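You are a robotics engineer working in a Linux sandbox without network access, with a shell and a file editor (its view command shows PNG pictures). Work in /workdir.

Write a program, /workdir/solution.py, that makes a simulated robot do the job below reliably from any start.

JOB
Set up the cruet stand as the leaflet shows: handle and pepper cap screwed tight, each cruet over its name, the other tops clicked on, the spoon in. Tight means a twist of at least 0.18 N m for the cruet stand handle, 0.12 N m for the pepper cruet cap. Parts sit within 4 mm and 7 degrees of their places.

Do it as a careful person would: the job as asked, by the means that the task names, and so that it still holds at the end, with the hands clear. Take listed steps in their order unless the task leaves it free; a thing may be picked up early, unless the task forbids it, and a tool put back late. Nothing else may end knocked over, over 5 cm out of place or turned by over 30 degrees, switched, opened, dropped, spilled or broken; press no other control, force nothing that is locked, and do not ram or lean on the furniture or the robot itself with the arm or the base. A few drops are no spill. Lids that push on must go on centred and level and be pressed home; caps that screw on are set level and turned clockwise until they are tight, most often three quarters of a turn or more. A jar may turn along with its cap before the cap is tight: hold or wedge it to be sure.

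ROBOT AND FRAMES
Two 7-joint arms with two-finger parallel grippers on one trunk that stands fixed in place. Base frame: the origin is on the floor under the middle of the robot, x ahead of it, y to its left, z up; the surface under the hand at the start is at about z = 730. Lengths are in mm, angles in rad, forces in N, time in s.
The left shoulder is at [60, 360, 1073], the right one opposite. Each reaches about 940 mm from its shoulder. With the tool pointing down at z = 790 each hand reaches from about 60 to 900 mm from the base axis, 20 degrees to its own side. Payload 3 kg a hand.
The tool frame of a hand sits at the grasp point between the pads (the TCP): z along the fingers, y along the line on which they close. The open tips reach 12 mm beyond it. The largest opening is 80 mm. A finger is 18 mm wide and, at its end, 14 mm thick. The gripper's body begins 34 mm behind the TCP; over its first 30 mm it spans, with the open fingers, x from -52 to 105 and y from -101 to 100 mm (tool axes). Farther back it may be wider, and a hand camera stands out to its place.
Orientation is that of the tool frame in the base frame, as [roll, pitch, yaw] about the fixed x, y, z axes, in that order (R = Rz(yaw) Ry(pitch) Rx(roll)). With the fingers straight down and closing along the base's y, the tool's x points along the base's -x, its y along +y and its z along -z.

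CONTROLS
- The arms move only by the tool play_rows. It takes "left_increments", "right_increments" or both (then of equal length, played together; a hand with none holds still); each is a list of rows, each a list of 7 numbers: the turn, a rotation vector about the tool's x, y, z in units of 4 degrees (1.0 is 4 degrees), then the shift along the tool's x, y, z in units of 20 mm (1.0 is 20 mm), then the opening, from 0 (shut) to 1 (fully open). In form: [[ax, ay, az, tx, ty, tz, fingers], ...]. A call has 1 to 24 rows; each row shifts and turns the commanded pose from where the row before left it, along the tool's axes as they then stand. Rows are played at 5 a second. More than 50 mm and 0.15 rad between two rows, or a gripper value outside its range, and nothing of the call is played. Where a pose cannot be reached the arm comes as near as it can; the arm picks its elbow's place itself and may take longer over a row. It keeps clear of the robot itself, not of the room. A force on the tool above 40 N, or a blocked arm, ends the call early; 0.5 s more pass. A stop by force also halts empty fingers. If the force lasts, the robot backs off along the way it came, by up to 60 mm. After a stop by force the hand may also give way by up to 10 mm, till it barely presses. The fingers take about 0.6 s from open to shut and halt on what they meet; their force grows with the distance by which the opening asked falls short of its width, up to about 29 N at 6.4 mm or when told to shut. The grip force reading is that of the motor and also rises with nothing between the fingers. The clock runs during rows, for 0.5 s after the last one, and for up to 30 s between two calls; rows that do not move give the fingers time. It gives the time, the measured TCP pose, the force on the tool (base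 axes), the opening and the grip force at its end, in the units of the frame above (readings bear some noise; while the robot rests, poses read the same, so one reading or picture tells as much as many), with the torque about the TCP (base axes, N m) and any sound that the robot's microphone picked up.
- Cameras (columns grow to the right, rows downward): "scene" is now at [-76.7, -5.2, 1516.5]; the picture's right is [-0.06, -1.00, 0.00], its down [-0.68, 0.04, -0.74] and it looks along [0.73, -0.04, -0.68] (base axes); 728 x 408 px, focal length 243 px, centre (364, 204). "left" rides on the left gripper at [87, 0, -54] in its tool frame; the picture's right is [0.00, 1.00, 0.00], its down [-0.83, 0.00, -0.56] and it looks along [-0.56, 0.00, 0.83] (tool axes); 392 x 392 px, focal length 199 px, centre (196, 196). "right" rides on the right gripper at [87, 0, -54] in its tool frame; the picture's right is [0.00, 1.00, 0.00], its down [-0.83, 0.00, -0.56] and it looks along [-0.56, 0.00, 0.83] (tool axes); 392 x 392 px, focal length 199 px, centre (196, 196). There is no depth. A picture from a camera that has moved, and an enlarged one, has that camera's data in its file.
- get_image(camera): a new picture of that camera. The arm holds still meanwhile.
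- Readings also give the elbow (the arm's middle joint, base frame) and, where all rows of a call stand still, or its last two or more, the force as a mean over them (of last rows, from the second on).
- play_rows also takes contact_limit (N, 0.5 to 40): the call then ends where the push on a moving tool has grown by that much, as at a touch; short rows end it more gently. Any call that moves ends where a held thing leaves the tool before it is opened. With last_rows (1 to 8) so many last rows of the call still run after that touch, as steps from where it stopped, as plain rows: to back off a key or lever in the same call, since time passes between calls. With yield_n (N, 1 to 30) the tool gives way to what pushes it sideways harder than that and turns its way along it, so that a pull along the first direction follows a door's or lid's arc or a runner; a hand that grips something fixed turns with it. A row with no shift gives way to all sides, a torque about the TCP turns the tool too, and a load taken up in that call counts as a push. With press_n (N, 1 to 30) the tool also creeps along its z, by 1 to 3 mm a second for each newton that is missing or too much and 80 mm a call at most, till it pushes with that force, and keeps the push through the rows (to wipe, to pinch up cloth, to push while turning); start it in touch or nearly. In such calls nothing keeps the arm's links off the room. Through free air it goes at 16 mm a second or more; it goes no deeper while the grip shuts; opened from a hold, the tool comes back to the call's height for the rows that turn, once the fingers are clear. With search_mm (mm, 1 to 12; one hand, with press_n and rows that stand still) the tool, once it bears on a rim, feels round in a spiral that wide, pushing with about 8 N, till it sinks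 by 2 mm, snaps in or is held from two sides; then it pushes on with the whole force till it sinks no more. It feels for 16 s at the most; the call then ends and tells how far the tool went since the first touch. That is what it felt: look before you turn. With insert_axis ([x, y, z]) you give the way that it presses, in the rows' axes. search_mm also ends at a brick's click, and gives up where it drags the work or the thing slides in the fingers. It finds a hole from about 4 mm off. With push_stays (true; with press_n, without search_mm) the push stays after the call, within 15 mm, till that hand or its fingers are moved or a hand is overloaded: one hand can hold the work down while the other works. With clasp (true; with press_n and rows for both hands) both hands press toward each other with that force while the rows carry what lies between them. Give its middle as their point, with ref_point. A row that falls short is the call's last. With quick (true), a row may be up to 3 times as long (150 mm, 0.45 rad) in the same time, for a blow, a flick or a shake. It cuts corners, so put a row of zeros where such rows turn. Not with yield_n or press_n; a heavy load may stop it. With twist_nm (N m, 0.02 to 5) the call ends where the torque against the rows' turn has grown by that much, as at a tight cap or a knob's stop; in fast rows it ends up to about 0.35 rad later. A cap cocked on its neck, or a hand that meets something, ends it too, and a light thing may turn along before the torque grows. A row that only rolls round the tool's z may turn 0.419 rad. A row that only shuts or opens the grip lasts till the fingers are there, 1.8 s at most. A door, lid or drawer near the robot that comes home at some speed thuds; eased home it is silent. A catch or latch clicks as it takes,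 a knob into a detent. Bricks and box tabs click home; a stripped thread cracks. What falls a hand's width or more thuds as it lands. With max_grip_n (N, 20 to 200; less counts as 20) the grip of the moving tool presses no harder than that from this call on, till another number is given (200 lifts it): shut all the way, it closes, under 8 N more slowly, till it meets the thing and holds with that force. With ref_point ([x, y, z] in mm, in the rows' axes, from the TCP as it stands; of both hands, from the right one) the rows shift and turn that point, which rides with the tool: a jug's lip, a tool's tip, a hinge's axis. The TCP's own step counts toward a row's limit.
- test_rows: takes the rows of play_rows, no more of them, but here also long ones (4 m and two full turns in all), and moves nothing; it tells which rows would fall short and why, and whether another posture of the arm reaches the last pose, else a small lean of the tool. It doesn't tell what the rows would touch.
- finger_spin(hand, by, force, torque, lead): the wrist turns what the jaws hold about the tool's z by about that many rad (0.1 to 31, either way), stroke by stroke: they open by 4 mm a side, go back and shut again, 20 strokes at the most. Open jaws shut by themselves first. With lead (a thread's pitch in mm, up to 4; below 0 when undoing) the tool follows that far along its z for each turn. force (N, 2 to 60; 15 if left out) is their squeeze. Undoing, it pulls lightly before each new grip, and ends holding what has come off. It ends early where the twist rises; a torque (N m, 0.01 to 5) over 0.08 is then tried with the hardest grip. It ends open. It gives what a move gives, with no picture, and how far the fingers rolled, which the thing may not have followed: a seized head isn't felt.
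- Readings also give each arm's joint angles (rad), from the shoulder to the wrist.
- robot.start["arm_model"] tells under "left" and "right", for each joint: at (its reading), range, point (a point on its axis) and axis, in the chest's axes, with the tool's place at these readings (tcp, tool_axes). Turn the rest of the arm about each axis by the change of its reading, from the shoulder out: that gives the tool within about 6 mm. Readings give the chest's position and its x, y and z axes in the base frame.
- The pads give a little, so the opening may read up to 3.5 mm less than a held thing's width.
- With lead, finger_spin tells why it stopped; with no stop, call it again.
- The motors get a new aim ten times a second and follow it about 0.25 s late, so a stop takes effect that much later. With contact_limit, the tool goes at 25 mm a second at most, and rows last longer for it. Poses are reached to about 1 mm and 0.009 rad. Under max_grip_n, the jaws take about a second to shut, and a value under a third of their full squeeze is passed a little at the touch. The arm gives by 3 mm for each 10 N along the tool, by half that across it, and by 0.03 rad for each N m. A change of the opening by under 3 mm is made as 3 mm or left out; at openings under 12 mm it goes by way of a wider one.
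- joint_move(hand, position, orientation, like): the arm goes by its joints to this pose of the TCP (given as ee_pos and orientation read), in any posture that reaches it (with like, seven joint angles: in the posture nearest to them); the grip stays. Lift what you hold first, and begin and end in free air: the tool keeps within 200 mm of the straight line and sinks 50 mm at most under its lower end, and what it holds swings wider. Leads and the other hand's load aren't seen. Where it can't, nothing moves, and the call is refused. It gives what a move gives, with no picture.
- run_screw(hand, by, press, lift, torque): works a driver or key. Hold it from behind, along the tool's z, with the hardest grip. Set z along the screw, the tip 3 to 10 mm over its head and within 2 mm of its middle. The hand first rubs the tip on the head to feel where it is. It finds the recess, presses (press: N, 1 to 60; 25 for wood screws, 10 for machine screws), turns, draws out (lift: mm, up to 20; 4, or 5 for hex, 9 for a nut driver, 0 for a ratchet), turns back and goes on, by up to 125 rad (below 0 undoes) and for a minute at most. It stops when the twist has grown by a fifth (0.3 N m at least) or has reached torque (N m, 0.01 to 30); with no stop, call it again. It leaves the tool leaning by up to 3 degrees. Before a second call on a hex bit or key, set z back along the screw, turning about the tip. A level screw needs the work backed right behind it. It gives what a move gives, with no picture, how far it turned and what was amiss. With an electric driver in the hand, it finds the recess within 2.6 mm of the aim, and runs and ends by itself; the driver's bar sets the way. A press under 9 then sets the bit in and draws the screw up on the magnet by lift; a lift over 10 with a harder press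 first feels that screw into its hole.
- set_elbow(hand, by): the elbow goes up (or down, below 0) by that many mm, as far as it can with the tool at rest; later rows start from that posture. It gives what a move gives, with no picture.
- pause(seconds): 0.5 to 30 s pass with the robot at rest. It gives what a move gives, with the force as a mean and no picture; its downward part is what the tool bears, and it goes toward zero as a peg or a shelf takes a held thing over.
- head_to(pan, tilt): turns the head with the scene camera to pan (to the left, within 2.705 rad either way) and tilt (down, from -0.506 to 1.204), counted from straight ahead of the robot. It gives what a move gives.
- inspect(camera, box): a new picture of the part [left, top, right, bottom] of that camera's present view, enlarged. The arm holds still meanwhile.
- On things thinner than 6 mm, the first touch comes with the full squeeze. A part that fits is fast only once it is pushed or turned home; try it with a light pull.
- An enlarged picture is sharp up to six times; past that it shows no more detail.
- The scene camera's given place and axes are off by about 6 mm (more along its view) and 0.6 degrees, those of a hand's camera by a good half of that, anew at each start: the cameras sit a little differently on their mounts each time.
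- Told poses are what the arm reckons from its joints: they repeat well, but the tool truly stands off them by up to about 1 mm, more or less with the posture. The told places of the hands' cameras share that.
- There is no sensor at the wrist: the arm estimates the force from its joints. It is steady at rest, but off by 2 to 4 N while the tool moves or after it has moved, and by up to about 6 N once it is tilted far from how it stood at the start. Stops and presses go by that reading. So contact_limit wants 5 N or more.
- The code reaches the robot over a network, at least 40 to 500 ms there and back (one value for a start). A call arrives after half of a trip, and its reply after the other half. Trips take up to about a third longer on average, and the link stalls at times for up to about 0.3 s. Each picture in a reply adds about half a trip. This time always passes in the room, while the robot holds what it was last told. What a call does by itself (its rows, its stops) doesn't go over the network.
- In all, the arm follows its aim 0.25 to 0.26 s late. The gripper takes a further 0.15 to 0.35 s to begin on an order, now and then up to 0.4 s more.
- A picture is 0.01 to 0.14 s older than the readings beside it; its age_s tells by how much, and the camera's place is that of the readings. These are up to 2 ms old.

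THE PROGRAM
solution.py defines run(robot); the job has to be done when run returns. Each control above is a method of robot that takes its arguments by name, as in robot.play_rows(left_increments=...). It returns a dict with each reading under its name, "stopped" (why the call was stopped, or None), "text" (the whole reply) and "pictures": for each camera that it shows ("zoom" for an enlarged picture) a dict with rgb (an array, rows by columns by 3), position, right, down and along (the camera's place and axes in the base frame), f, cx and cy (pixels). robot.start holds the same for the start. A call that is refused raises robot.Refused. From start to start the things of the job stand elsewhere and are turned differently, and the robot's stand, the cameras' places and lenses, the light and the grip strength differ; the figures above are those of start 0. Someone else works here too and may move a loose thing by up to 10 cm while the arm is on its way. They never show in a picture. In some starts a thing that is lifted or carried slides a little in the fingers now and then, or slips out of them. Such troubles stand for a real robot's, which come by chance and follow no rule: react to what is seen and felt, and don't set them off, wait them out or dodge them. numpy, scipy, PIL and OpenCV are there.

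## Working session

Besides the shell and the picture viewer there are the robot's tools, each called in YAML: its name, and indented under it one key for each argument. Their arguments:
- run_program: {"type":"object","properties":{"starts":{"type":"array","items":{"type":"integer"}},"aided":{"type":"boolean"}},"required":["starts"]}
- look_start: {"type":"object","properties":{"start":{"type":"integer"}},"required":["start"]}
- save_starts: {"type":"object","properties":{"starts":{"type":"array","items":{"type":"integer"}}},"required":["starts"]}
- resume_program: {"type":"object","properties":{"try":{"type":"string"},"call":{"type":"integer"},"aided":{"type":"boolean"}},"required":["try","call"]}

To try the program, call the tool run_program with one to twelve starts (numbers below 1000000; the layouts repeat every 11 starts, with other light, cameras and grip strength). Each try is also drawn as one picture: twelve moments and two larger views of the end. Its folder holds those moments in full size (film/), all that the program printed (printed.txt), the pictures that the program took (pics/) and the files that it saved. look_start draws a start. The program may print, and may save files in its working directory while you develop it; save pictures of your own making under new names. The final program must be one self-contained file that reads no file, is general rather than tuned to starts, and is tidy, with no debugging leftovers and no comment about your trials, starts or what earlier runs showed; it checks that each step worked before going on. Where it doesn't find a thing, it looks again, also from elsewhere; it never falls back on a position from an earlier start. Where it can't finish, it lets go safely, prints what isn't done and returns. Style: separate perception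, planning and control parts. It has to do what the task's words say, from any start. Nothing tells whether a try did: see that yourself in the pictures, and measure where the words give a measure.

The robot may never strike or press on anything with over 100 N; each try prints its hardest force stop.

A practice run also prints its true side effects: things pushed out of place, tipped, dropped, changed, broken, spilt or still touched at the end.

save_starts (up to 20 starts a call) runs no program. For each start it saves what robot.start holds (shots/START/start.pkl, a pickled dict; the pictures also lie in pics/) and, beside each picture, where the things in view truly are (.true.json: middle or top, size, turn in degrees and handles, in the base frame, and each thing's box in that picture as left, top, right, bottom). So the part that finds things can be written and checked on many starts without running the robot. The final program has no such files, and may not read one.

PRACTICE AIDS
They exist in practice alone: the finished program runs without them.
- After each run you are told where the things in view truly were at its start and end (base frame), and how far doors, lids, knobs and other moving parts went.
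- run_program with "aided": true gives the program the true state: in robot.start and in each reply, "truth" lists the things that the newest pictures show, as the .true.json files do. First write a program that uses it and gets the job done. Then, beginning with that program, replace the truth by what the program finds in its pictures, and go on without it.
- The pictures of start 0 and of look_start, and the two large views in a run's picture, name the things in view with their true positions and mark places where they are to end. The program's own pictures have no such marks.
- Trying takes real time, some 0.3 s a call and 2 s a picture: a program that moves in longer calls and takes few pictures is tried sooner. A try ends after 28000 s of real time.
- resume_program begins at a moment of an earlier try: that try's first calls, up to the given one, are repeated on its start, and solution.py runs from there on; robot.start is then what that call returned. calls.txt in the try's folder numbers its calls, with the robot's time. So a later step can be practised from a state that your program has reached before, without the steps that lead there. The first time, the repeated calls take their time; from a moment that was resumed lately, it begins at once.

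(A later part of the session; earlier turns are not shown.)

```bash
cd /workdir && cat src/c_perception.py
```

```text
# =============================================================================
# Perception
# =============================================================================

CREAM_LEVEL = np.array([215.0, 208.0, 190.0])
# How the hues look once the cream name disc reads CREAM_LEVEL: the mean and the spread of the
# logarithms of red over green and of green over blue.  Steel stands for all greys.
HUES = [(YELLOW, 0.18, 0.08, 1.20, 0.30), (YELLOW, 0.12, 0.08, 0.72, 0.13),
        (RED, 1.10, 0.35, 0.09, 0.09), (RED, 0.42, 0.15, 0.11, 0.07),
        (STEEL, 0.03, 0.06, 0.11, 0.085), (BLUE, -0.22, 0.15, -0.47, 0.18),
        (WOOD, 0.25, 0.06, 0.38, 0.06), (WOOD, 0.42, 0.09, 0.52, 0.09),
        (BAIZE, -0.37, 0.13, 0.28, 0.08)]


def colour_shares(rgb):
    """How well each pixel goes with each colour.

    Brightness tells the greys apart, and yellow from the glow that it casts.
    """
    r, g, b = np.moveaxis(np.log(rgb + np.float32(12)), -1, 0)
    shares = np.zeros((CLEAR + 1,) + r.shape, np.float32)
    for colour, warm, warm_spread, yellow, yellow_spread in HUES:
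        off = ((r - g - warm) / warm_spread) ** 2 + ((g - b - yellow) / yellow_spread) ** 2
        shares[colour] += (1 + off / 6) ** -4
    shares /= shares.sum(0)
    light = (r + g + b) / 3
    shares[YELLOW] *= np.interp(light, (3.6, 4.3), (0, 1))
    shares[JET] = (shares[STEEL] + shares[WOOD]) * np.interp(light, (3.8, 4.3), (1, 0))
    shares[BLACK] = shares[STEEL] * np.interp(light, (2.75, 3.15, 4.6, 5.1), (0, 1, 1, 0))
    shares[GREY] = shares[STEEL] * np.interp(light, (2.75, 3.15, 5.2, 5.5), (0, 1, 1, 0))
    shares[[STEEL, CREAM]] = shares[STEEL] * np.interp(light, (3.7, 4.5), (0, 1))
    return np.moveaxis(shares, 0, -1)


def sample(image, pixels):
    flat = pixels.reshape(-1, pixels.shape[-2], 2).astype(np.float32) - 0.5
    found = cv2.remap(image, flat, None, cv2.INTER_LINEAR, borderMode=cv2.BORDER_REPLICATE)
    return found.reshape(pixels.shape[:-1] + image.shape[2:])


def told_pose(picture):
    axes = np.stack([picture["right"], picture["down"], picture["along"]], 1)
    return pose_of(Rotation.from_matrix(axes).as_matrix(), picture["position"])


class Camera:
    """A hand's camera: its told place on the tool, how far that is off, and its colour gains."""

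    def __init__(self, picture, tool):
        self.mount = inverse(tool) @ told_pose(picture)
        self.f, self.size = picture["f"], len(picture["rgb"])
        self.error, self.gain = np.eye(4), np.ones(3, np.float32)


Edges = namedtuple("Edges", "point normal offset weight length")


class View:
    """One picture of a hand's camera."""

    def __init__(self, camera, picture, tool, opening, load=None):
        self.camera, self.tool, self.riders = camera, tool, gripper_bodies(tool, opening)
        if load:
            self.riders.append(Body(load.shape, tool @ load.pose))
        self.told, self.f = told_pose(picture), picture["f"]
        self.centre = np.array([picture["cx"], picture["cy"]])
        self.rgb = cv2.GaussianBlur(np.asarray(picture["rgb"], np.float32), None, 0.7)
        self.size, self.shares, self.masks = np.array(self.rgb.shape[1::-1]), None, {}

    @property
    def pose(self):
        return self.told @ self.camera.error

    def project(self, points):
        """The pixels of points, and how many pixels a millimetre takes there."""
        local = carry(inverse(self.pose), points)
        scale = self.f / np.maximum(local[..., 2:], 1)
        return local[..., :2] * scale + self.centre, scale[..., 0]

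    def shows(self, points, border=3):
        pixels, _ = self.project(points)
        return ((pixels > border) & (pixels < self.size - border)).all(-1)

    def meets(self, body, rays, limit, margin):
        eye = carry(inverse(body.pose), self.pose[:3, 3])
        return body.shape.blocks(eye, rays @ body.pose[:3, :3], limit, margin)

    def colour_map(self, bodies):
        """The colours' shares, all zero beyond the picture and where known things are."""
        if self.shares is None:
            self.shares = (colour_shares(self.rgb * self.camera.gain) * 255).astype(np.uint8)
            self.shares[..., CLEAR] = 255
        cells = np.stack(np.meshgrid(*(np.arange(2, n, 4) for n in self.size)), -1)
        rays = unit(np.dstack([(cells - self.centre) / self.f, np.ones(cells.shape[:2])]))
        rays, free = rays.reshape(-1, 3) @ self.pose[:3, :3].T, True
        for body in self.riders + bodies:
            key = body.shape, body.pose.tobytes()
            if key not in self.masks:
                self.masks[key] = self.meets(body, rays, np.inf, 1.0)
            free = free & ~self.masks[key]
        free = cv2.resize(free.reshape(cells.shape[:2]).astype(np.uint8), tuple(self.size))
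        return np.pad(self.shares * free[..., None], ((1, 1), (1, 1), (0, 0)))

    def visible_outline(self, body, bodies):
        lines = body.shape.outline(carry(inverse(body.pose), self.pose[:3, 3]), body.pose[2, :3])
        points = carry(body.pose, lines.point)
        rays = points - self.pose[:3, 3]
        seen = self.shows(points)
        for other in [rider for rider in self.riders if rider.shape is not body.shape] + bodies:
            seen &= ~self.meets(other, unit(rays), np.linalg.norm(rays, axis=1) - 2.5, 0.7)
        return selected(lines, seen)

    def edges(self, lines, pose, reach):
        """For each outline point, the best edge in the picture within a reach of it."""
        points, normals = carry(pose, lines.point), lines.outward @ pose[:3, :3].T
        pixels, scale = self.project(points)
        across = (self.project(points + normals)[0] - pixels)[:, None]
        pixel = 1 / scale[:, None]
        step = np.maximum(reach / 12, 0.35 * pixel)
        offsets = step * np.arange(-13, 14)
        fine, wide = np.maximum(step, 0.8 * pixel), np.maximum(step + 1.7 * pixel, 0.7)
        inner, before, after, outer = sample(self.rgb, pixels[:, None] + across * np.stack(
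            [offsets + side for side in (-wide, -fine, fine, wide)])[..., None]) * self.camera.gain
        slope = np.linalg.norm(after - before, axis=-1)
        contrast = np.linalg.norm(outer - inner, axis=-1) / (30 + (outer + inner).mean(-1) / 2)
        rows = np.arange(len(points))
        shares = colour_shares(np.stack([inner, outer]))
        within, without = shares[:, rows, :, lines.inside].swapaxes(0, 1)
        plain = lines.inside[:, None] == CLEAR
        agreement = np.where(plain, 0.8, 0.1 + 0.3 * within + 0.6 * np.maximum(within - without, 0))
        merit = (agreement * contrast ** 2 / (contrast ** 2 + 0.15 ** 2))[:, 1:-1]
        merit *= (slope[:, 1:-1] >= slope[:, :-2]) & (slope[:, 1:-1] > slope[:, 2:])
        best = (merit * np.exp(-(offsets[:, 1:-1] / (reach + pixel)) ** 2)).argmax(1)
        a, b, c = (slope[rows, best + k] for k in range(3))
        peak = np.clip((a - c) / (2 * (a + c - 2 * b) - 1e-6), -0.5, 0.5)
        return Edges(points, normals, step[:, 0] * (best - 12 + peak), merit[rows, best],
                     lines.length * np.where(plain[:, 0], 0.35, 1))

    def noise(self, point):
        """How far an edge near a point may lie off for the picture's own reasons."""
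        return 0.15 + (0.5 + 0.0012 * self.f) / self.project(point)[1]


def twist_rows(edges, about):
    """How edges move along their normals for a shift (mm) and a turn (degrees) about a point."""
    return np.hstack([edges.normal, np.radians(np.cross(edges.point - about, edges.normal))])


def twisted(twist, about):
    size = np.linalg.norm(twist[3:])
    return shift(twist[:3]) @ turn(twist[3:] / (size + 1e-12), size, about)


def trust(edges, residual, tolerance):
    return edges.weight * edges.length / (1 + (residual / tolerance) ** 2) ** 2


Fit = namedtuple("Fit", "pose support seen")
LOOSE = (20, 20, 20, 25, 25, 25)
LEVEL = (20, 20, 1e-3, 1e-4, 1e-4, 25)
IN_HAND, SLIDING = (0.8, 0.7, 0.8, 0.4, 0.8, 0.4), (3, 0.7, 3, 0.7, 5, 0.7)
SEATED, UNSURE = (0.6, 0.6, 0.3, 0.5, 0.5, 0.5), (1.5, 1.5, 2, 2, 2, 2)
FAR, NEAR = (6, 4, 2.5, 1.5, 1), (2.5, 1.5, 1)
NOTHING = Fit(None, 0, 0)
LEAST_SUPPORT, STAND_SUPPORT, STRAY_SUPPORT, PLAIN_SUPPORT = 0.2, 0.32, 0.4, 0.5
CLEAR_EVIDENCE, SOME_EVIDENCE = 1.35, 1.15
FLOORS = np.array([0, 6, 12, 17])


def fit(body, views, bodies, spread=LOOSE, reaches=FAR, axes=np.eye(3), about=None):
    """Moves a body till its outline lies on the pictures' edges.

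    `spread` tells how far it may shift along and turn about the given axes.  The result's
    support is the part of the visible outline that has an edge; `seen` is that outline's length.
    """
    shape, pose = body
    about = carry(pose, shape.centre) if about is None else about
    prior = np.zeros((8, 7))
    prior[:6, :6] = np.kron(np.eye(2), axes.T) / np.reshape(spread, (6, 1))
    prior[6, 6] = 1 / shape.vagueness
    prior[7, 3:6] = pose[:3, 2] * 10 * shape.is_round
    state, support, seen = np.zeros(7), 0, 0
    for reach in reaches:
        found = [(view, view.visible_outline(Body(shape, pose), bodies)) for view in views
                 if view.shows(about, -shape.radius * view.project(about)[1])]
        found = [(view.edges(lines, pose, reach), view.noise(about))
                 for view, lines in found if len(lines.point)]
        if not found:
            return Fit(body.pose, 0, 0)
        edges = joined([edges for edges, _ in found])
        noise = np.concatenate([np.full(len(e.point), noise) for e, noise in found])
        rows = np.hstack([twist_rows(edges, about + state[:3]), np.ones((len(noise), 1))])
        change = np.append(np.zeros(6), state[6])
        for _ in range(5):
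            weight = trust(edges, edges.offset - rows @ change, 0.6 * reach + noise) / noise ** 2 / 10
            known = np.append(state[:6], 0)
            change = np.linalg.solve(rows.T * weight @ rows + prior.T @ prior,
                                     rows.T * weight @ edges.offset - prior.T @ prior @ known)
        pose = twisted(change[:6], about + state[:3]) @ pose
        state, seen = known + change, edges.length.sum()
        support = trust(edges, edges.offset - rows @ change, 3 * noise).sum() / seen
    return Fit(pose, support, seen)


def rough_places(part, views, bodies, region, floors, count):
    """The poses at rest within a region that match the pictures' colours best, some for each tilt."""
    shape, grain, maps = part.shape, part.grain, [view.colour_map(bodies) for view in views]

    def read(k, pixels, moves, colour):
        """The shares of a colour and whether they are known, for each move of the pixels."""
        column, row = (np.clip(np.add.outer(*(np.clip(v[..., i], -9e3, 9e3).astype(np.int16)
                                              for v in (moves + 1, pixels + 0.5))),
                               0, maps[k].shape[1 - i] - 1) for i in (0, 1))
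        index = (row.astype(np.int32) * maps[k].shape[1] + column) * (CLEAR + 1)
        return maps[k].take(index + np.int32(colour)), maps[k].take(index + CLEAR) > 0

    def scores(group, turns):
        middle, gain, looks = group.mean(0), 0, np.zeros((len(group), len(turns)))
        for k, view in enumerate(views):
            if view.shows(middle, -shape.radius * view.project(middle)[1]):
                toward = unit(view.pose[:3, 3] - middle)
                points, outward, colours = map(
                    np.array, zip(*(shape.rough_outline(toward @ r, r[2]) for r in turns)))
                (inside, known_in), (outside, known_out) = (read(k, view.project(
                    middle + (points + side * grain * outward - part.anchor) @ turns.swapaxes(1, 2)
                )[0], view.project(group)[0] - view.project(middle)[0], colours)
                    for side in (-1.6, 2.2))
                known = known_in & known_out
                gain += (known * (inside.astype(np.int16) - outside)).mean(-1) / 255
                looks += known.mean(-1)
        return gain / (looks + 0.5)

    grid = np.stack(np.meshgrid(*(np.arange(a, b, 2.0 * grain) for a, b in zip(*region)), [0]), -1)
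    kept = []
    for tilt in part.tilts:
        steps = 1 if shape.is_round and tilt % 180 == 0 else int(np.clip(1.6 * shape.radius, 24, 96))
        turns = (turn(UP, np.arange(steps) * 360 / steps) @ turn(X, tilt))[:, :3, :3]
        height = -((shape.points - part.anchor) @ turns[0, 2]).min()
        anchors = np.concatenate([grid.reshape(-1, 3) + (floor + height) * UP for floor in floors])
        if grain == 1:
            votes, looks = np.sum([read(k, np.zeros(2), view.project(anchors)[0], part.colour)
                                   for k, view in enumerate(views)], 0)
            votes = votes / 255 / (looks + 0.3)
            anchors = anchors[np.argsort(-votes)[:min((votes > 0.35).sum(), 8000)]]
        cells, found, distinct = anchors[:, :2] // (40 * np.sqrt(grain)) @ (1, 1000), [], []
        for cell in np.unique(cells):
            group = anchors[cells == cell]
            table = scores(group, turns)
            i, j = np.unravel_index(np.argsort(-table, None)[:40], table.shape)
            found += zip(table[i, j], pose_of(turns[j], group[i] - turns[j] @ part.anchor))
        for score, pose in sorted(found, key=lambda entry: -entry[0]):
            if len(distinct) < count and all(apart(shape, pose, old) > 10 * grain
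                                             for _, old in distinct):
                distinct.append((score, pose))
        kept += distinct
    least = max([0.02] + [0.4 * score for score, _ in kept])
    return [pose for score, pose in kept if score > least]


def apart(shape, a, b):
    """How far the ends of a shape's axis lie from each other in two poses."""
    ends = [(0, 0, 0), 2 * shape.centre * UP]
    return np.linalg.norm(carry(a, ends) - carry(b, ends), axis=1).max()


def middlemost(shape, poses):
    return min(poses, key=lambda pose: sum(apart(shape, pose, other) for other in poses))


def gap(body, bodies):
    """The least distance from a body to the others; below zero where it reaches into them."""
    points = carry(body.pose, body.shape.points)
    return min((shape.distance(carry(inverse(pose), points)).min() for shape, pose in bodies),
               default=np.inf)


def fit_resting(part, pose, views, bodies, board, reaches=FAR):
    """Fits a part as it usually rests on the ground, or freely if that explains clearly more."""
    shape, ground = part.shape, [Body(BOARD, board), Body(TABLE, board)]
    free = fit(Body(shape, pose), views, bodies, LOOSE, reaches)
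    fits = [free._replace(support=free.support * 0.8 - 0.01 * abs(
        gap(Body(shape, free.pose), bodies + ground)))]
    for start in (free.pose, pose):
        axis, centre = start[:3, 2], carry(start, shape.centre)
        tilt = min(part.tilts, key=lambda usual: abs(usual - angle_between(axis, UP)))
        level = turn(UP, heading(np.cross(UP, axis) if tilt % 180 else start[:3, 0])) @ turn(X, tilt)
        level = lowered(shape, placed(level, centre - carry(level, shape.centre)),
                        floor_under(centre, board))
        rest = fit(Body(shape, level), views, bodies, LEVEL, reaches[1:])
        if gap(Body(shape, rest.pose), bodies + ground) > -2:
            fits.append(rest._replace(support=rest.support * (1 if tilt == part.tilts[0] else 0.9)))
            if rest.support > fits[0].support:
                break
    return max(fits, key=merit)


def floor_under(point, board):
    """The height of the board's or the table's top at a point."""
    on_board = (np.abs(carry(inverse(board), point)[:2]) < BOARD.solids[0].half[:2]).all()
    return board[2, 3] + BOARD_THICKNESS * on_board


def merit(found):
    return found.support * found.seen ** 0.3


def balance(camera, view, base):
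    """Sets a camera's colour gains from the cream name disc."""
    _, i, j = NAMES["mustard cruet"]
    ring = Turned.spun([12, PLATE], np.arange(40) * np.pi / 20) + (i * PITCH, j * PITCH, 0)
    camera.gain = (CREAM_LEVEL / np.percentile(
        sample(view.rgb, view.project(carry(base, ring))[0]), 65, 0)).astype(np.float32)


def calibrate(camera, views, base):
    """Fits a camera's mount and the base's pose to pictures of the names from several sides.

    Gives the base's pose, and whether all the pictures agree with it.
    """
    prior = np.diag(1 / np.array([50, 50, 6, 1e-4, 1e-4, 20, 4, 4, 4, 0.5, 0.5, 0.5]) ** 2)
    camera.error, state = np.eye(4), np.zeros(12)
    for reach in (12, 8, 5, 3, 2, 1.5, 1):
        found, rows = [], []
        for view in views:
            lines = view.visible_outline(Body(BASE, base), [])
            found.append(view.edges(selected(lines, lines.inside != STEEL), base, reach))
            rows.append(np.hstack([twist_rows(found[-1], base[:3, 3]), -twist_rows(
                found[-1], view.pose[:3, 3]) @ np.kron(np.eye(2), view.pose[:3, :3])]))
        edges, rows, change = joined(found), np.vstack(rows), np.zeros(12)
        for _ in range(4):
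            weight = trust(edges, edges.offset - rows @ change, reach + 0.5) / 2
            change = np.linalg.solve(rows.T * weight @ rows + prior,
                                     rows.T * weight @ edges.offset - prior @ state)
        base = twisted(change[:6], base[:3, 3]) @ base
        camera.error, state = camera.error @ twisted(change[6:], np.zeros(3)), state + change
    fits = [fit(Body(BASE, base), [view], [], LEVEL, FAR) for view in views]
    return base, all(apart(BASE, one.pose, base) < 3 and one.support > 0.3 for one in fits)


def find_large(name, views, bodies, region, floor):
    """The best fit of the base, the board or the leaflet, which all stand level."""
    part = PARTS[name]
    return max((fit(Body(part.shape, pose), views, bodies, LEVEL, (20, 10) * (part.grain > 1) + FAR)
                for pose in rough_places(part, views, bodies, region, [floor], 3)),
               key=merit, default=NOTHING)


def square(centre, reach):
    return centre[:2] - reach, centre[:2] + reach


# grip: the part's pose in the tool frame.  fits: all such poses found since it was taken, or last slid.
Held = namedtuple("Held", "name hand width grip fits")


class Scene:
    """What is known of where the things are."""

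    def __init__(self):
        self.parts, self.poses, self.held = dict(PARTS), {}, None
        self.on_stand, self.supports = ["base"], {}

    def body(self, name):
        return Body(self.parts[name].shape, self.poses[name])

    def centre(self, name):
        return carry(self.poses[name], self.parts[name].shape.centre)

    def load(self, hand):
        """What a hand holds, in its tool frame."""
        held = self.held
        return Body(self.parts[held.name].shape, held.grip) if held and held.hand == hand else None

    def loose(self):
        return [name for name in self.poses if self.parts[name].host and name not in self.on_stand]

    def fixed(self, *shapes):
        return [Body(shape, self.poses["board"]) for shape in shapes if "board" in self.poses]

    def things(self, *without):
        """Everything that rests on the board or the table."""
        without += ("board", self.held and self.held.name)
        return self.fixed(HOLDERS) + [self.body(name) for name in self.poses if name not in without]

    def obstacles(self, *without):
        return self.things(*without) + self.fixed(BOARD, TABLE)

    def seat(self, name):
        part = self.parts[name]
        return self.poses[part.host] @ part.seat

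    def hold(self, name, hand, width, grip):
        self.held = Held(name, hand, width, grip, [grip])

    def drop(self, tool):
        """Notes that the held part has left the hand, and so lies somewhere below."""
        name, pose = self.held.name, tool @ self.held.grip
        floor = floor_under(pose[:3, 3], self.poses["board"])
        self.poses[name], self.held = lowered(self.parts[name].shape, pose, floor), None

    def uncap(self):
        """Notes that the hand holds the pepper cap alone, and that its cruet has to be looked for."""
        name, held = "pepper cruet", self.held
        self.parts[name] = PARTS[name]
        self.poses["pepper cap"] = self.seat("pepper cap")
        self.hold("pepper cap", held.hand, held.width, held.grip @ PARTS["pepper cap"].seat)
        del self.poses[name]

    def move_stand(self, pose):
        change = pose @ inverse(self.poses["base"])
        self.poses.update({name: change @ self.poses[name] for name in self.on_stand})

    def imagined(self, slide=0 * X):
        """A copy to plan with, in which the stand has slid by so much."""
        future = copy(self)
        future.poses = dict(self.poses)
        future.move_stand(shift(slide) @ self.poses["base"])
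        return future

    def refit_board(self, views):
        board = self.poses["board"]
        self.poses["board"] = fit(assembled(board, self.fixed(BOARD, HOLDERS)), views, [], LEVEL).pose

    def standing(self, name):
        """An upright thing as it stands on the ground; the base comes with all that is on it."""
        names = self.on_stand if name == "base" else [name]
        bodies = [self.body(one) for one in names]
        shape, pose = assembled(self.poses[name], bodies) if bodies[1:] else bodies[0]
        floor = floor_under(pose[:3, 3], self.poses["board"])
        return Body(shape, raised(pose, floor - pose[2, 3])), self.things(*names)

    def track(self, name, views):
        """Fits an upright thing near its last place, and tells whether the last picture shows it there.

        Seen from the side, its height is left a little free: there an arm's own error shows most.
        """
        body, bodies = self.standing(name)
        steep = unit(views[-1].pose[:3, 3] - self.centre(name))[2]
        found = fit(body, views, bodies, (*LEVEL[:2], 2.3 - 2 * steep ** 2, *LEVEL[3:5], 1.5))
        last = fit(Body(body.shape, found.pose), views[-1:], bodies, UNSURE, NEAR)
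        moved = apart(body.shape, found.pose, body.pose) > 5
        if (found.support < (STAND_SUPPORT if moved else LEAST_SUPPORT)
                or last.support < LEAST_SUPPORT and last.seen > 0.6 * found.seen / len(views)):
            return False
        if name == "base":
            self.move_stand(found.pose)
        self.poses[name] = found.pose
        return True

    def find_stand(self, views):
        """Searches round the stand's last place for it."""
        (shape, base), bodies = self.standing("base")
        part = PARTS["base"]._replace(shape=shape, grain=2)
        starts = rough_places(part, views, bodies, square(base[:3, 3], 180), [base[2, 3]], 4)
        found = max((fit(Body(shape, pose), views, bodies, LEVEL, (10,) + FAR)
                     for pose in [base, *starts]), key=merit)
        if found.support > STAND_SUPPORT:
            self.move_stand(found.pose)
        return found.support > STAND_SUPPORT

    def search(self, part, views, bodies, region, guesses=(), leaning=False):
        """The best fit of a part at rest within a region; it may also lean on something."""
        board, searched = self.poses["board"], part._replace(tilts=part.tilts + (30, 60, 110) * leaning)
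        starts = rough_places(searched, views, bodies, region, board[2, 3] + FLOORS, 3)
        best = max((fit_resting(part, pose, views, bodies, board) for pose in [*starts, *guesses]),
                   key=merit, default=NOTHING)
        if best.support and abs(best.pose[2, 2]) < 0.7:
            ends = carry(best.pose, part.shape.coloured)
            end_for_end = turn(UP, 180, (ends.min(0) + ends.max(0)) / 2) @ best.pose
            best = max(best, fit_resting(part, end_for_end, views, bodies, board), key=merit)
        return best

    def find(self, name, views, region, leaning=False):
        """Searches a region for a loose part, and tells whether it is there."""
        found = self.search(self.parts[name], views, self.things(name), region,
                            [self.poses[name]] if name in self.poses else [], leaning)
        if found.support > LEAST_SUPPORT:
            self.poses[name], self.supports[name] = found.pose, found.support
        return found.support > LEAST_SUPPORT

    def still_there(self, name, views):
        """Whether a loose part shows as well as it did, unless the pictures hardly show its place."""
        found = fit(self.body(name), views, self.things(name), LEVEL, NEAR)
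        return (found.seen < 5 * self.parts[name].shape.radius
                or found.support > 0.6 * self.supports.get(name, 0.4))

    def refit(self, name, views):
        """Refines a loose part's pose, and tells whether the last picture still shows it there."""
        part, bodies = self.parts[name], self.things(name)
        fits = (fit(self.body(name), views[-1:], bodies, *how) for how in ((UNSURE, NEAR), (LEVEL, FAR)))
        last = max((one for one in fits if apart(part.shape, one.pose, self.poses[name]) < 6),
                   key=merit, default=NOTHING)
        if last.support < max(LEAST_SUPPORT, 0.5 * self.supports.get(name, 0)):
            return False
        self.poses[name] = fit_resting(part, last.pose, views, bodies, self.poses["board"]).pose
        return True

    def looks_otherwise(self, name, views):
        """Whether another way of lying there explains the pictures clearly better."""
        part, pose, bodies = self.parts[name], self.poses[name], self.things(name)
        other = self.search(part, views, bodies, square(carry(pose, part.anchor), 30))
        return (merit(other) > 1.15 * merit(fit(self.body(name), views, bodies, UNSURE, NEAR))
                and apart(part.shape, other.pose, pose) > 10)

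    def track_host(self, name, views):
        """Fits a part that is to take another one, and tells whether it is still there."""
        there = self.track("base" if name in self.on_stand else name, views)
        if there and name in self.on_stand[1:]:
            self.poses[name] = fit(Body(self.parts[name].shape, self.seat(name)), views,
                                   self.things(name), SEATED, NEAR).pose
        return there

    def is_seated(self, name, views, tolerance, support=LEAST_SUPPORT):
        """Fits a part at its seat, and tells whether it sits there."""
        shape, seat = self.parts[name].shape, self.seat(name)
        found = fit(Body(shape, seat), views, self.things(name), UNSURE)
        if found.support < support:
            return False
        seated = apart(shape, found.pose, seat) < tolerance + 4 * shape.vagueness
        self.poses[name] = seat if seated else found.pose
        return seated

    def notice_strays(self, views):
        """Strikes off the stand's list, from its end, the parts that clearly show somewhere else."""
        for name in self.on_stand[:0:-1]:
            seated = fit(self.body(name), views, self.things(name), UNSURE)
            bears_another = name in (self.parts[top].host for top in self.on_stand)
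            if seated.support > PLAIN_SUPPORT or bears_another:
                continue
            found = self.search(self.parts[name], views, self.things(), square(self.centre(name), 250))
            if (found.support > max(STRAY_SUPPORT, seated.support)
                    and found.seen > 8 * self.parts[name].shape.radius):
                self.on_stand.remove(name)
                self.poses[name] = found.pose

    def refit_held(self, view, evidence=CLEAR_EVIDENCE):
        """Fits the held part to a picture.

        It counts as having slid only if that fits better by a factor, and never when it is seen
        along its axis, where a slide hardly shows.
        """
        held, tool = self.held, view.tool
        shape, down = self.parts[held.name].shape, -UP + tool[2, 1] * tool[:3, 1]
        pose = tool @ held.fits[0]

        def fitted(slide, spread):
            return fit(Body(shape, shift(slide * down) @ pose), [view], [], spread, FAR,
                       tool[:3, :3], tool[:3, 3])

        best = firm = fitted(0, IN_HAND)
        sight = unit(carry(pose, shape.centre) - view.pose[:3, 3])
        for slide in range(0, 40, 8) if abs(sight @ pose[:3, 2]) < 0.92 else ():
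            found = fitted(slide, SLIDING)
            if found.support > max(LEAST_SUPPORT, evidence * (1 + slide / 50) * best.support):
                best = found
            if best.support > 0.8 * self.supports.get(held.name, 0.4) or angle_between(sight, down) < 25:
                break
        if best.support > LEAST_SUPPORT:
            fits = held.fits * (best is firm) + [inverse(tool) @ best.pose]
            self.held = held._replace(grip=middlemost(shape, fits[:-4:-1]), fits=fits)
        self.poses[held.name] = tool @ self.held.grip
        return best
```

```bash
cd /workdir && cat src/e_control.py && cat dev/hook_dig.py dev/build.py dev/tail.py dev/bench.py
```

```text
# =============================================================================
# Control
# =============================================================================

class Mishap(Exception):
    """A step did not go as planned."""


class Refusal(Mishap):
    """The robot would not carry out a call."""


class Link:
    """The robot's calls, its latest readings and what it has heard."""

    def __init__(self, robot):
        self.robot, self.readings, self.sounds = robot, dict(robot.start), ""

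    def __call__(self, name, **arguments):
        try:
            reply = getattr(self.robot, name)(**arguments)
        except self.robot.Refused as refusal:
            raise Refusal(f"{name} was refused: {refusal}") from refusal
        self.readings.update(reply)
        self.sounds += str(reply.get("heard", ""))
        return reply


class Arm:
    """One arm with its gripper and its camera.  Moves start from the measured pose."""

    def __init__(self, link, hand):
        self.link, self.hand, self.opening = link, hand, 80.0
        self.camera = Camera(link.readings["pictures"][hand], self.tool)

    def reading(self, name):
        return np.array(self.link.readings[f"{self.hand}_{name}"])

    @property
    def tool(self):
        return pose_of(Rotation.from_euler("xyz", self.reading("orientation")).as_matrix(),
                       self.reading("ee_pos"))

    @property
    def joints(self):
        return self.reading("joint angles")

    @property
    def width(self):
        return float(self.reading("gripper_width"))

    @property
    def empty(self):
        return self.width < 1.5

    @property
    def wrist_room(self):
        """How far a downward tool can still turn clockwise."""
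        return wrap(heading(-self.tool[:3, 0]) - STROKE_ENDS[self.hand] - 120) + 120

    def rows(self, poses):
        rows = []
        for a, b in zip([self.tool, *poses], poses):
            move, spin = step_between(a, b)
            rows.append([*(np.degrees(spin) / 4).tolist(), *(move @ a[:3, :3] / 20).tolist(),
                         self.opening / 80])
        return rows

    def play(self, rows, **options):
        """Plays rows till one of the calls is stopped, and gives the last reply."""
        for i in range(0, len(rows), 24):
            reply = self.link("play_rows", **{f"{self.hand}_increments": rows[i:i + 24]}, **options)
            if "left the tool" in (reply["stopped"] or ""):
                raise Mishap(f"the {self.hand} hand lost what it held")
            if reply["stopped"]:
                break
        return reply

    def stay(self, count, **options):
        return self.play(self.rows([self.tool] * count), **options)

    def can_follow(self, way):
        rows = self.rows(subdivide([self.tool, *way], 400, 90))
        reply = self.link("test_rows", **{f"{self.hand}_increments": rows})
        return f"{self.hand} hand would fall short" not in reply

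    def try_way(self, way, step=25, angle=7, **options):
        """Goes along a chain of poses by steps of that size, as far as it gets."""
        return self.play(self.rows(subdivide([self.tool, *way], step, angle)), **options)

    def follow(self, way, step=25, angle=7, **options):
        reply = self.try_way(way, step, angle, **options)
        move, spin = step_between(self.tool, way[-1])
        if np.linalg.norm(move) > 10 or np.linalg.norm(spin) > 0.1:
            raise Mishap(f"the {self.hand} hand fell short: {reply['stopped'] or 'out of reach'}")

    def feel(self, pose):
        """Creeps toward a pose till the tool bears on something, and tells whether it does."""
        return bool(self.try_way([pose], 2, contact_limit=6)["stopped"])

    def swing(self, pose, joints=None):
        """Goes to a pose by the joints, and tells whether the robot found a way."""
        with catch_warnings(action="ignore"):   # at gimbal lock, any of the equal angles will do
            angles = Rotation.from_matrix(pose[:3, :3]).as_euler("xyz")
        posture = {} if joints is None else {"like": joints.tolist()}
        try:
            reply = self.link("joint_move", hand=self.hand, position=pose[:3, 3].tolist(),
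                              orientation=angles.tolist(), **posture)
        except Refusal:
            return False
        if reply["stopped"]:
            raise Mishap(f"the {self.hand} arm was stopped: {reply['stopped']}")
        self.rest()
        return True

    def rest(self, seconds=0.5):
        self.link("pause", seconds=seconds)

    def open_to(self, opening):
        if opening != self.opening:
            self.opening = float(min(opening, 80))
            self.stay(3)

    def shut_on(self, width):
        self.open_to(0)
        self.rest()
        self.check_width(width)

    def check_width(self, width):
        if not -4.5 < self.width - width < 2.5:
            raise Mishap(f"the {self.hand} grip is {self.width:.0f} mm wide instead of {width:.0f}")

    def downward(self):
        return (-self.tool[2, :3]).tolist()

    def press(self, force, count=8, **options):
        """Pushes straight down; the next move has to be a retreat."""
        return self.stay(count, press_n=force, insert_axis=self.downward(), **options)

    def click(self):
        """Presses a top home, harder and harder, and tells whether it was heard to snap."""
        for force in (14, 24, 30, 30):
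            if "snap" not in self.link.sounds:
                self.press(force)
        self.press(1)
        return "snap" in self.link.sounds

    def twist(self, angle, step, **options):
        """Turns a downward tool clockwise round its own axis."""
        count = int(abs(angle) / step + 0.99) or 1
        return self.play([[0, 0, angle / count / 4, 0, 0, 0, self.opening / 80]] * count, **options)

    def stroke(self, width, angle):
        """Grips, turns under a light push and opens again; tells whether the twist rose."""
        opening = self.opening
        self.shut_on(width)
        self.press(10, 4)
        reply = self.twist(angle, 7.5, press_n=10, twist_nm=0.3)
        self.open_to(opening)
        self.follow([raised(self.tool, 8)])
        return "torque" in (reply["stopped"] or "")

    def torque(self):
        self.rest(1)
        return self.reading("moment")[2]

    def spin(self, torque):
        """Screws on what the open fingers surround, and tells whether the twist rose."""
        reply = self.link("finger_spin", hand=self.hand, by=9.0, force=25, torque=torque, lead=4.0)
        self.opening = self.width
        return "twist" in (reply["stopped"] or "")

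    def twist_home(self, width, torque, push=0):
        """Turns a seated thread on by small steps toward a torque, and gives the torque reached.

        That is what the reading falls by as the fingers open, which is free of the joints' friction.
        """
        opening, pushing = self.opening, dict(press_n=push, push_stays=True) if push else {}
        self.shut_on(width)
        self.twist(1, 0.25, **pushing)
        slack = self.torque()
        for _ in range(7):
            self.twist(2, 1, **pushing)
            held = self.torque()
            if held - slack > torque:
                break
        if push:
            self.press(1)
        self.open_to(opening)
        return held - self.torque()

    def look(self, point, radius, load=None):
        """An enlarged picture of what lies within a radius of a point."""
        self.rest()
        local = carry(inverse(self.tool @ self.camera.mount @ self.camera.error), point)
        scale, size = self.camera.f / max(local[2], 20), self.camera.size
        half = np.clip(1.1 * scale * radius, size / 12, size / 2)
        middle = np.clip(size / 2 + scale * local[:2], half, size - half)
        reply = self.link("inspect", camera=self.hand, box=np.r_[middle - half, middle + half].tolist())
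        return View(self.camera, reply["pictures"]["zoom"], self.tool, self.width, load)


for m in ("slide_stand", "centre_stand", "dig_out", "sits_already"): _wrap(Handler, m)
_FORCE = {"frame": 180, "handle": 45, "vinegar cruet": 225, "spoon": 0}
_LOSE = {"oil stopper", "oil cruet", "handle", "mustard lid"}
_set_on = Job.set_on
def _forced(self, name):
    if name in _FORCE:
        az = _FORCE.pop(name); P = self.planner
        def way(n, sc):
            for a in (az, az + 45, az - 45, az + 90, az + 180):
                v = P.free_part(sc, 90 * turn(UP, a)[:3, 0])
                m = np.linalg.norm(v) > 40 and P.sliding(sc, v)
                if m: return m
        P.making_way = way
        try: note("DUG", self.handler.dig_out(name))
        finally: del P.making_way
    return _set_on(self, name)
Job.set_on = _forced
_sink = Handler.sink
def _sunk(self, arm, tool):
    name = self.scene.held.name
    if name in _LOSE:
        _LOSE.discard(name); arm.follow([raised(tool, max(self.scene.parts[name].depth - 6, 2))], 3)
        arm.open_to(self.scene.held.width + 2 * PLAY); self.scene.drop(arm.tool); raise Mishap("forced drop")
    return _sink(self, arm, tool)
Handler.sink = _sunk
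import sys,glob,base64,zlib
src=''.join(open(f).read() for f in sorted(glob.glob('/workdir/src/[a-y]_*.py')))
if sys.argv[1:2]!=['final']:
    tail=open('/workdir/dev/tail.py').read()
    if sys.argv[1:]:
        f=glob.glob(f'/workdir/runs/*{sys.argv[1]}*/state{sys.argv[2]}.pkl')[0]
        tail=tail.replace('RESUME = None','RESUME = %r'%base64.b64encode(zlib.compress(open(f,'rb').read())).decode())
    if sys.argv[3:]: tail=tail.replace('STOP = None','STOP = %r'%sys.argv[3])
    src+=tail
compile(src,'solution.py','exec'); open('/workdir/solution.py','w').write(src)


# ---- development only
import pickle, time, base64, traceback, zlib
RESUME = None
STOP = None
_L = open("log.txt", "a"); _S = {"n": 0, "truth": {}, "views": [], "t0": time.time()}
TRUE={'base':'cruet stand base','frame':'cruet ring frame','handle':'cruet stand handle','pepper cap':'pepper cruet cap','mustard lid':'mustard cruet lid','spoon':'mustard spoon','board':'green baize board','leaflet':'cruet stand leaflet'}
np.set_printoptions(suppress=True, linewidth=200, precision=1)
def note(*a): print(*a, file=_L, flush=True)
def desc(T):
    z=T[:3,2]; lean=angle_between(z,-UP); az=heading(z) if lean>3 else heading(-T[:3,0]); return '%s az%.0f l%.0f r%d'%(T[:3,3],az,lean,180*(T[2,0]>0.06))
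_STD=("stopped","text","clock","pictures","truth","chest position","chest axes","head pan, tilt","arm_model")
_call = Link.__call__
def _logged(self, name, **k):
    _S["n"] += 1
    try: r = _call(self, name, **k)
    except Refusal as e: note("   ", _S["n"], "REFUSED", e, np.array(k["position"]) if name == "joint_move" else "", np.array(k.get("like", []))); _S["n"] -= 1; raise
    for t in r.get("truth", []): _S["truth"][t["name"]] = (t, _S["n"])
    extra = {a: b for a, b in r.items() if a not in _STD and not a.startswith(("left_", "right_")) and "joints allow" not in a and "stops so far" not in a and "stopped in" not in a}
    h = k.get("hand") or k.get("camera") or next((a[:-11] for a in k if a.endswith("_increments")), None)
    if name in ("play_rows", "joint_move", "finger_spin"):
        R = self.readings; T = pose_of(Rotation.from_euler("xyz", R[h + "_orientation"]).as_matrix(), R[h + "_ee_pos"])
        o = {a: b for a, b in k.items() if a in ("press_n", "contact_limit", "twist_nm", "search_mm")}
        note("   ", _S["n"], name[:5], h[0], len(k.get(h + "_increments", [])), o or "", desc(T), "F", np.array(R[h + "_ft_force"]), "Mz", R[h + "_moment"][2], "w", R[h + "_gripper_width"], "q", np.array(R[h + "_joint angles"])[3:], (r["stopped"] or "").replace("the force on the tool changed by as much as was asked", "touch").replace("stopped in ", "").split("; the commanded")[0][:200], extra or "")
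    elif extra and name != "inspect" and (name != "test_rows" or any("short" in a for a in extra)): note("   ", _S["n"], name, str(extra)[:260])
    return r
Link.__call__ = _logged
_look = Arm.look
def _looked(self, point, radius, load=None):
    v = _look(self, point, radius, load); v.n = _S["n"]; sc = _S["job"].scene
    pic = {a: b for a, b in self.link.readings["pictures"]["zoom"].items() if a != "rgb"}
    _S["views"].append(dict(n=v.n, hand=self.hand, pic=pic, tool=v.tool, width=self.width, error=self.camera.error, gain=self.camera.gain, mount=self.camera.mount, poses=dict(sc.poses), held=sc.held and tuple(sc.held), on=list(sc.on_stand), capped=(sc.parts["pepper cruet"] is CAPPED) + 2 * (sc.parts["pepper cruet"] is LOOSELY_CAPPED), truth={a: b[0] for a, b in _S["truth"].items() if b[1] == v.n}))
    pickle.dump(_S["views"], open("views.pkl", "wb")); note("    look", v.n, "pic", len(_S["views"]))
    return v
Arm.look = _looked
def err(sc, name):
    t = _S["truth"].get(TRUE.get(name, name))
    if name not in sc.poses: return "-"
    P = sc.poses[name]; c = carry(P, PARTS[name].shape.centre); tilt = angle_between(P[:3, 2], UP)
    if not t: return "%s t%.0f" % (c, tilt)
    return "err %s t%.0f/%.0f y%.0f/%.0f@%d" % (c - t[0]["centre"], tilt, t[0]["tilt"], heading(P[:3, 0]), t[0]["yaw"], _S["n"] - t[1])
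_fit = fit
def fit(*a, **k):
    _S["fit2"] = _S.get("fit"); _S["fit"] = _fit(*a, **k); return _S["fit"]
def _wrap(cls, m, after=None):
    f = getattr(cls, m)
    def g(self, *a, **k):
        if not after: note(m, *[x if isinstance(x, str) else "%s %s %s -> %s" % (x.name, x.hand, desc(x.source), x.target is not None and desc(x.target)) for x in a if isinstance(x, (str, Move))], "[%.0fs]" % (time.time() - _S["t0"]))
        r = f(self, *a, **k)
        if after and (t := after(self, r, *a)): note("  ", m, t)
        return r
    setattr(cls, m, g)
_wrap(Scene, "notice_strays", lambda s, r, *a: str(s.on_stand))
for m in ("study", "check_seat", "reach_for", "recover", "put_down", "insert", "press_home", "let_go", "survey", "calibrate", "find_stand"): _wrap(Handler, m)
_wrap(Scene, "find", lambda s, r, n, *a: "%s %s s%.2f %s" % (n, r, s.supports.get(n, 0), err(s, n)))
_wrap(Scene, "looks_otherwise", lambda s, r, *a: "TRUE" * bool(r))
_wrap(Scene, "refit", lambda s, r, n, *a: "%s %s s%.2f %s" % (n, r, _S["fit"].support, err(s, n)))
_wrap(Scene, "is_seated", lambda s, r, n, *a: "%s %s s%.2f seen %.0f off %s %.1f %s" % (n, r, _S["fit"].support, _S["fit"].seen, _S["fit"].pose[:3, 3] - s.seat(n)[:3, 3], apart(s.parts[n].shape, _S["fit"].pose, s.seat(n)), err(s, n)))
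_wrap(Scene, "track", lambda s, r, n, v, *a: "%s %s %d views s%.2f/%.2f seen %.0f/%.0f %s" % (n, r, len(v), _S["fit2"].support, _S["fit"].support, _S["fit2"].seen, _S["fit"].seen, err(s, n)))
_wrap(Scene, "track_host", lambda s, r, n, *a: "%s %s" % (r, err(s, n)) if n in s.on_stand[1:] else "")
_wrap(Scene, "find_stand", lambda s, r, *a: "%s %s" % (r, err(s, "base")))
_wrap(Scene, "refit_held", lambda s, r, *a: "%s%s s%.2f seen %.0f %s in tool %s lean %.1f" % (s.held.name, " SLID" * (len(s.held.fits) == 1), r.support, r.seen, err(s, s.held.name), s.held.grip[:3, 3], np.degrees(np.arctan2(s.held.grip[0, 2], -s.held.grip[2, 2]))))
_wrap(Arm, "twist_home", lambda s, r, *a: "%.2f" % r)
_wrap(Handler, "sink", lambda s, r, arm, tool: "%s %s short %.1f" % (s.scene.held.name, r, arm.tool[2, 3] - tool[2, 3]))
_steps = Job.steps
def _marked(self):
    def mark(goal, step):
        def go(*a):
            h = self.handler; sc = self.scene
            state = dict(n=_S["n"], start=_S["start"], job={a: b for a, b in vars(self).items() if a not in ("handler", "scene", "planner")}, parked=h.parked,
                         scene={a: b for a, b in vars(sc).items() if a not in ("parts", "held")}, held=sc.held and tuple(sc.held), capped=(sc.parts["pepper cruet"] is CAPPED) + 2 * (sc.parts["pepper cruet"] is LOOSELY_CAPPED),
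                         arms={a: (b.opening, vars(b.camera)) for a, b in h.arms.items()})
            pickle.dump(state, open("state%d.pkl" % _S["n"], "wb")); note("=====", goal, a, "call", _S["n"], "[%.0fs]" % (time.time() - _S["t0"]))
            if goal == STOP: raise SystemExit
            try: return step(*a)
            except Mishap as e: note("!!!!! MISHAP", e); raise
        return goal, go
    return dict(mark(*s) for s in _steps(self).items())
Job.steps = _marked
OFFSET = None
if OFFSET:
    _aim = Handler.aim
    Handler.aim = lambda self, *a: shift(OFFSET) @ _aim(self, *a)
def run(robot):
    if RESUME:
        st = pickle.loads(zlib.decompress(base64.b64decode(RESUME))); robot.start.update(st["start"]); _S["n"] = st["n"]
    _S["start"] = {"arm_model": robot.start["arm_model"], "chest position": robot.start["chest position"], "pictures": {h: {**robot.start["pictures"][h], "rgb": [0] * 392} for h in HANDS}}
    job = _S["job"] = Job(robot)
    if RESUME:
        vars(job).update(st["job"]); job.done = set(job.done) if isinstance(job.done, set) else set(list(_steps(job))[:len(job.done)]); vars(job.scene).update(st["scene"]); job.scene.held = st["held"] and Held(*st["held"]); job.handler.parked = st["parked"]
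        if st["capped"]: job.scene.parts["pepper cruet"] = [0, CAPPED, LOOSELY_CAPPED][st["capped"]]
        for a, (o, c) in st["arms"].items(): job.handler.arms[a].opening = o; vars(job.handler.arms[a].camera).update(c)
    try: job.run()
    except SystemExit: pass
    note("END [%.0fs]" % (time.time() - _S["t0"]))
# study pairs of logged runs, with the true poses of the loose parts that they show
import sys,re; sys.argv=['x']+sys.argv[1:]; exec(open('dev/ov.py').read())
def pairs_of(run):
    d=sorted(glob.glob(f'/workdir/runs/{run}*'))[-1]; out=[]; cur=None
    for l in open(d+'/log.txt'):
        if l.startswith('study '): cur=[l[6:].split(' [')[0]]
        elif l.startswith('survey'): cur=None
        elif cur and l.startswith('    look'):
            cur.append(int(l.split()[1]))
            if len(cur)==3: out.append(tuple(cur)); cur=None
    return out
def true_of(s,n,V,t):
    part=s.parts[n]; B=s.things(n); best=None
    if n=='pepper cruet' and part is not PARTS[n]: return None
    for az in range(0,360,20) if t['tilt']%180>3 or not part.shape.is_round else [0]:
        R=turn(UP,az)@turn(X,t['tilt']); p=placed(R,t['centre']-carry(R,part.shape.centre))
        f=fit(Body(part.shape,p),V,B,(1.5,1.5,1,1e-4,1e-4,25),(4,2.5,1.5,1))
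        if np.linalg.norm(carry(f.pose,part.shape.centre)-t['centre'])<3.5 and (best is None or merit(f)>merit(best)): best=f
    return best
def cases(run):
    f=f'/workdir/tmp/bench_{run}.pkl'; Lg=logged(run)
    if not os.path.exists(f):
        out=[]; had=set()
        for name,a,b in pairs_of(run):
            s=scene_of(Lg[a]); V=[view_of(Lg[k]) for k in (a,b)]
            if name not in s.poses: continue
            for n in s.loose():
                t=Lg[a]['truth'].get(tname(n))
                if not t or np.linalg.norm(t['centre']-s.centre(name))>90: continue
                key=(n,tuple(t['centre']),n==name and a)
                if key in had: continue
                had.add(key); best=true_of(s,n,V,t)
                if best: out.append((n,a,b,best.pose,best.support,n==name))
        pickle.dump(out,open(f,'wb'))
    return Lg,pickle.load(open(f,'rb'))
RUNS=['035_start111','035_start112','035_start113','035_start114']+['036_start%d'%k for k in range(115,121)]
```

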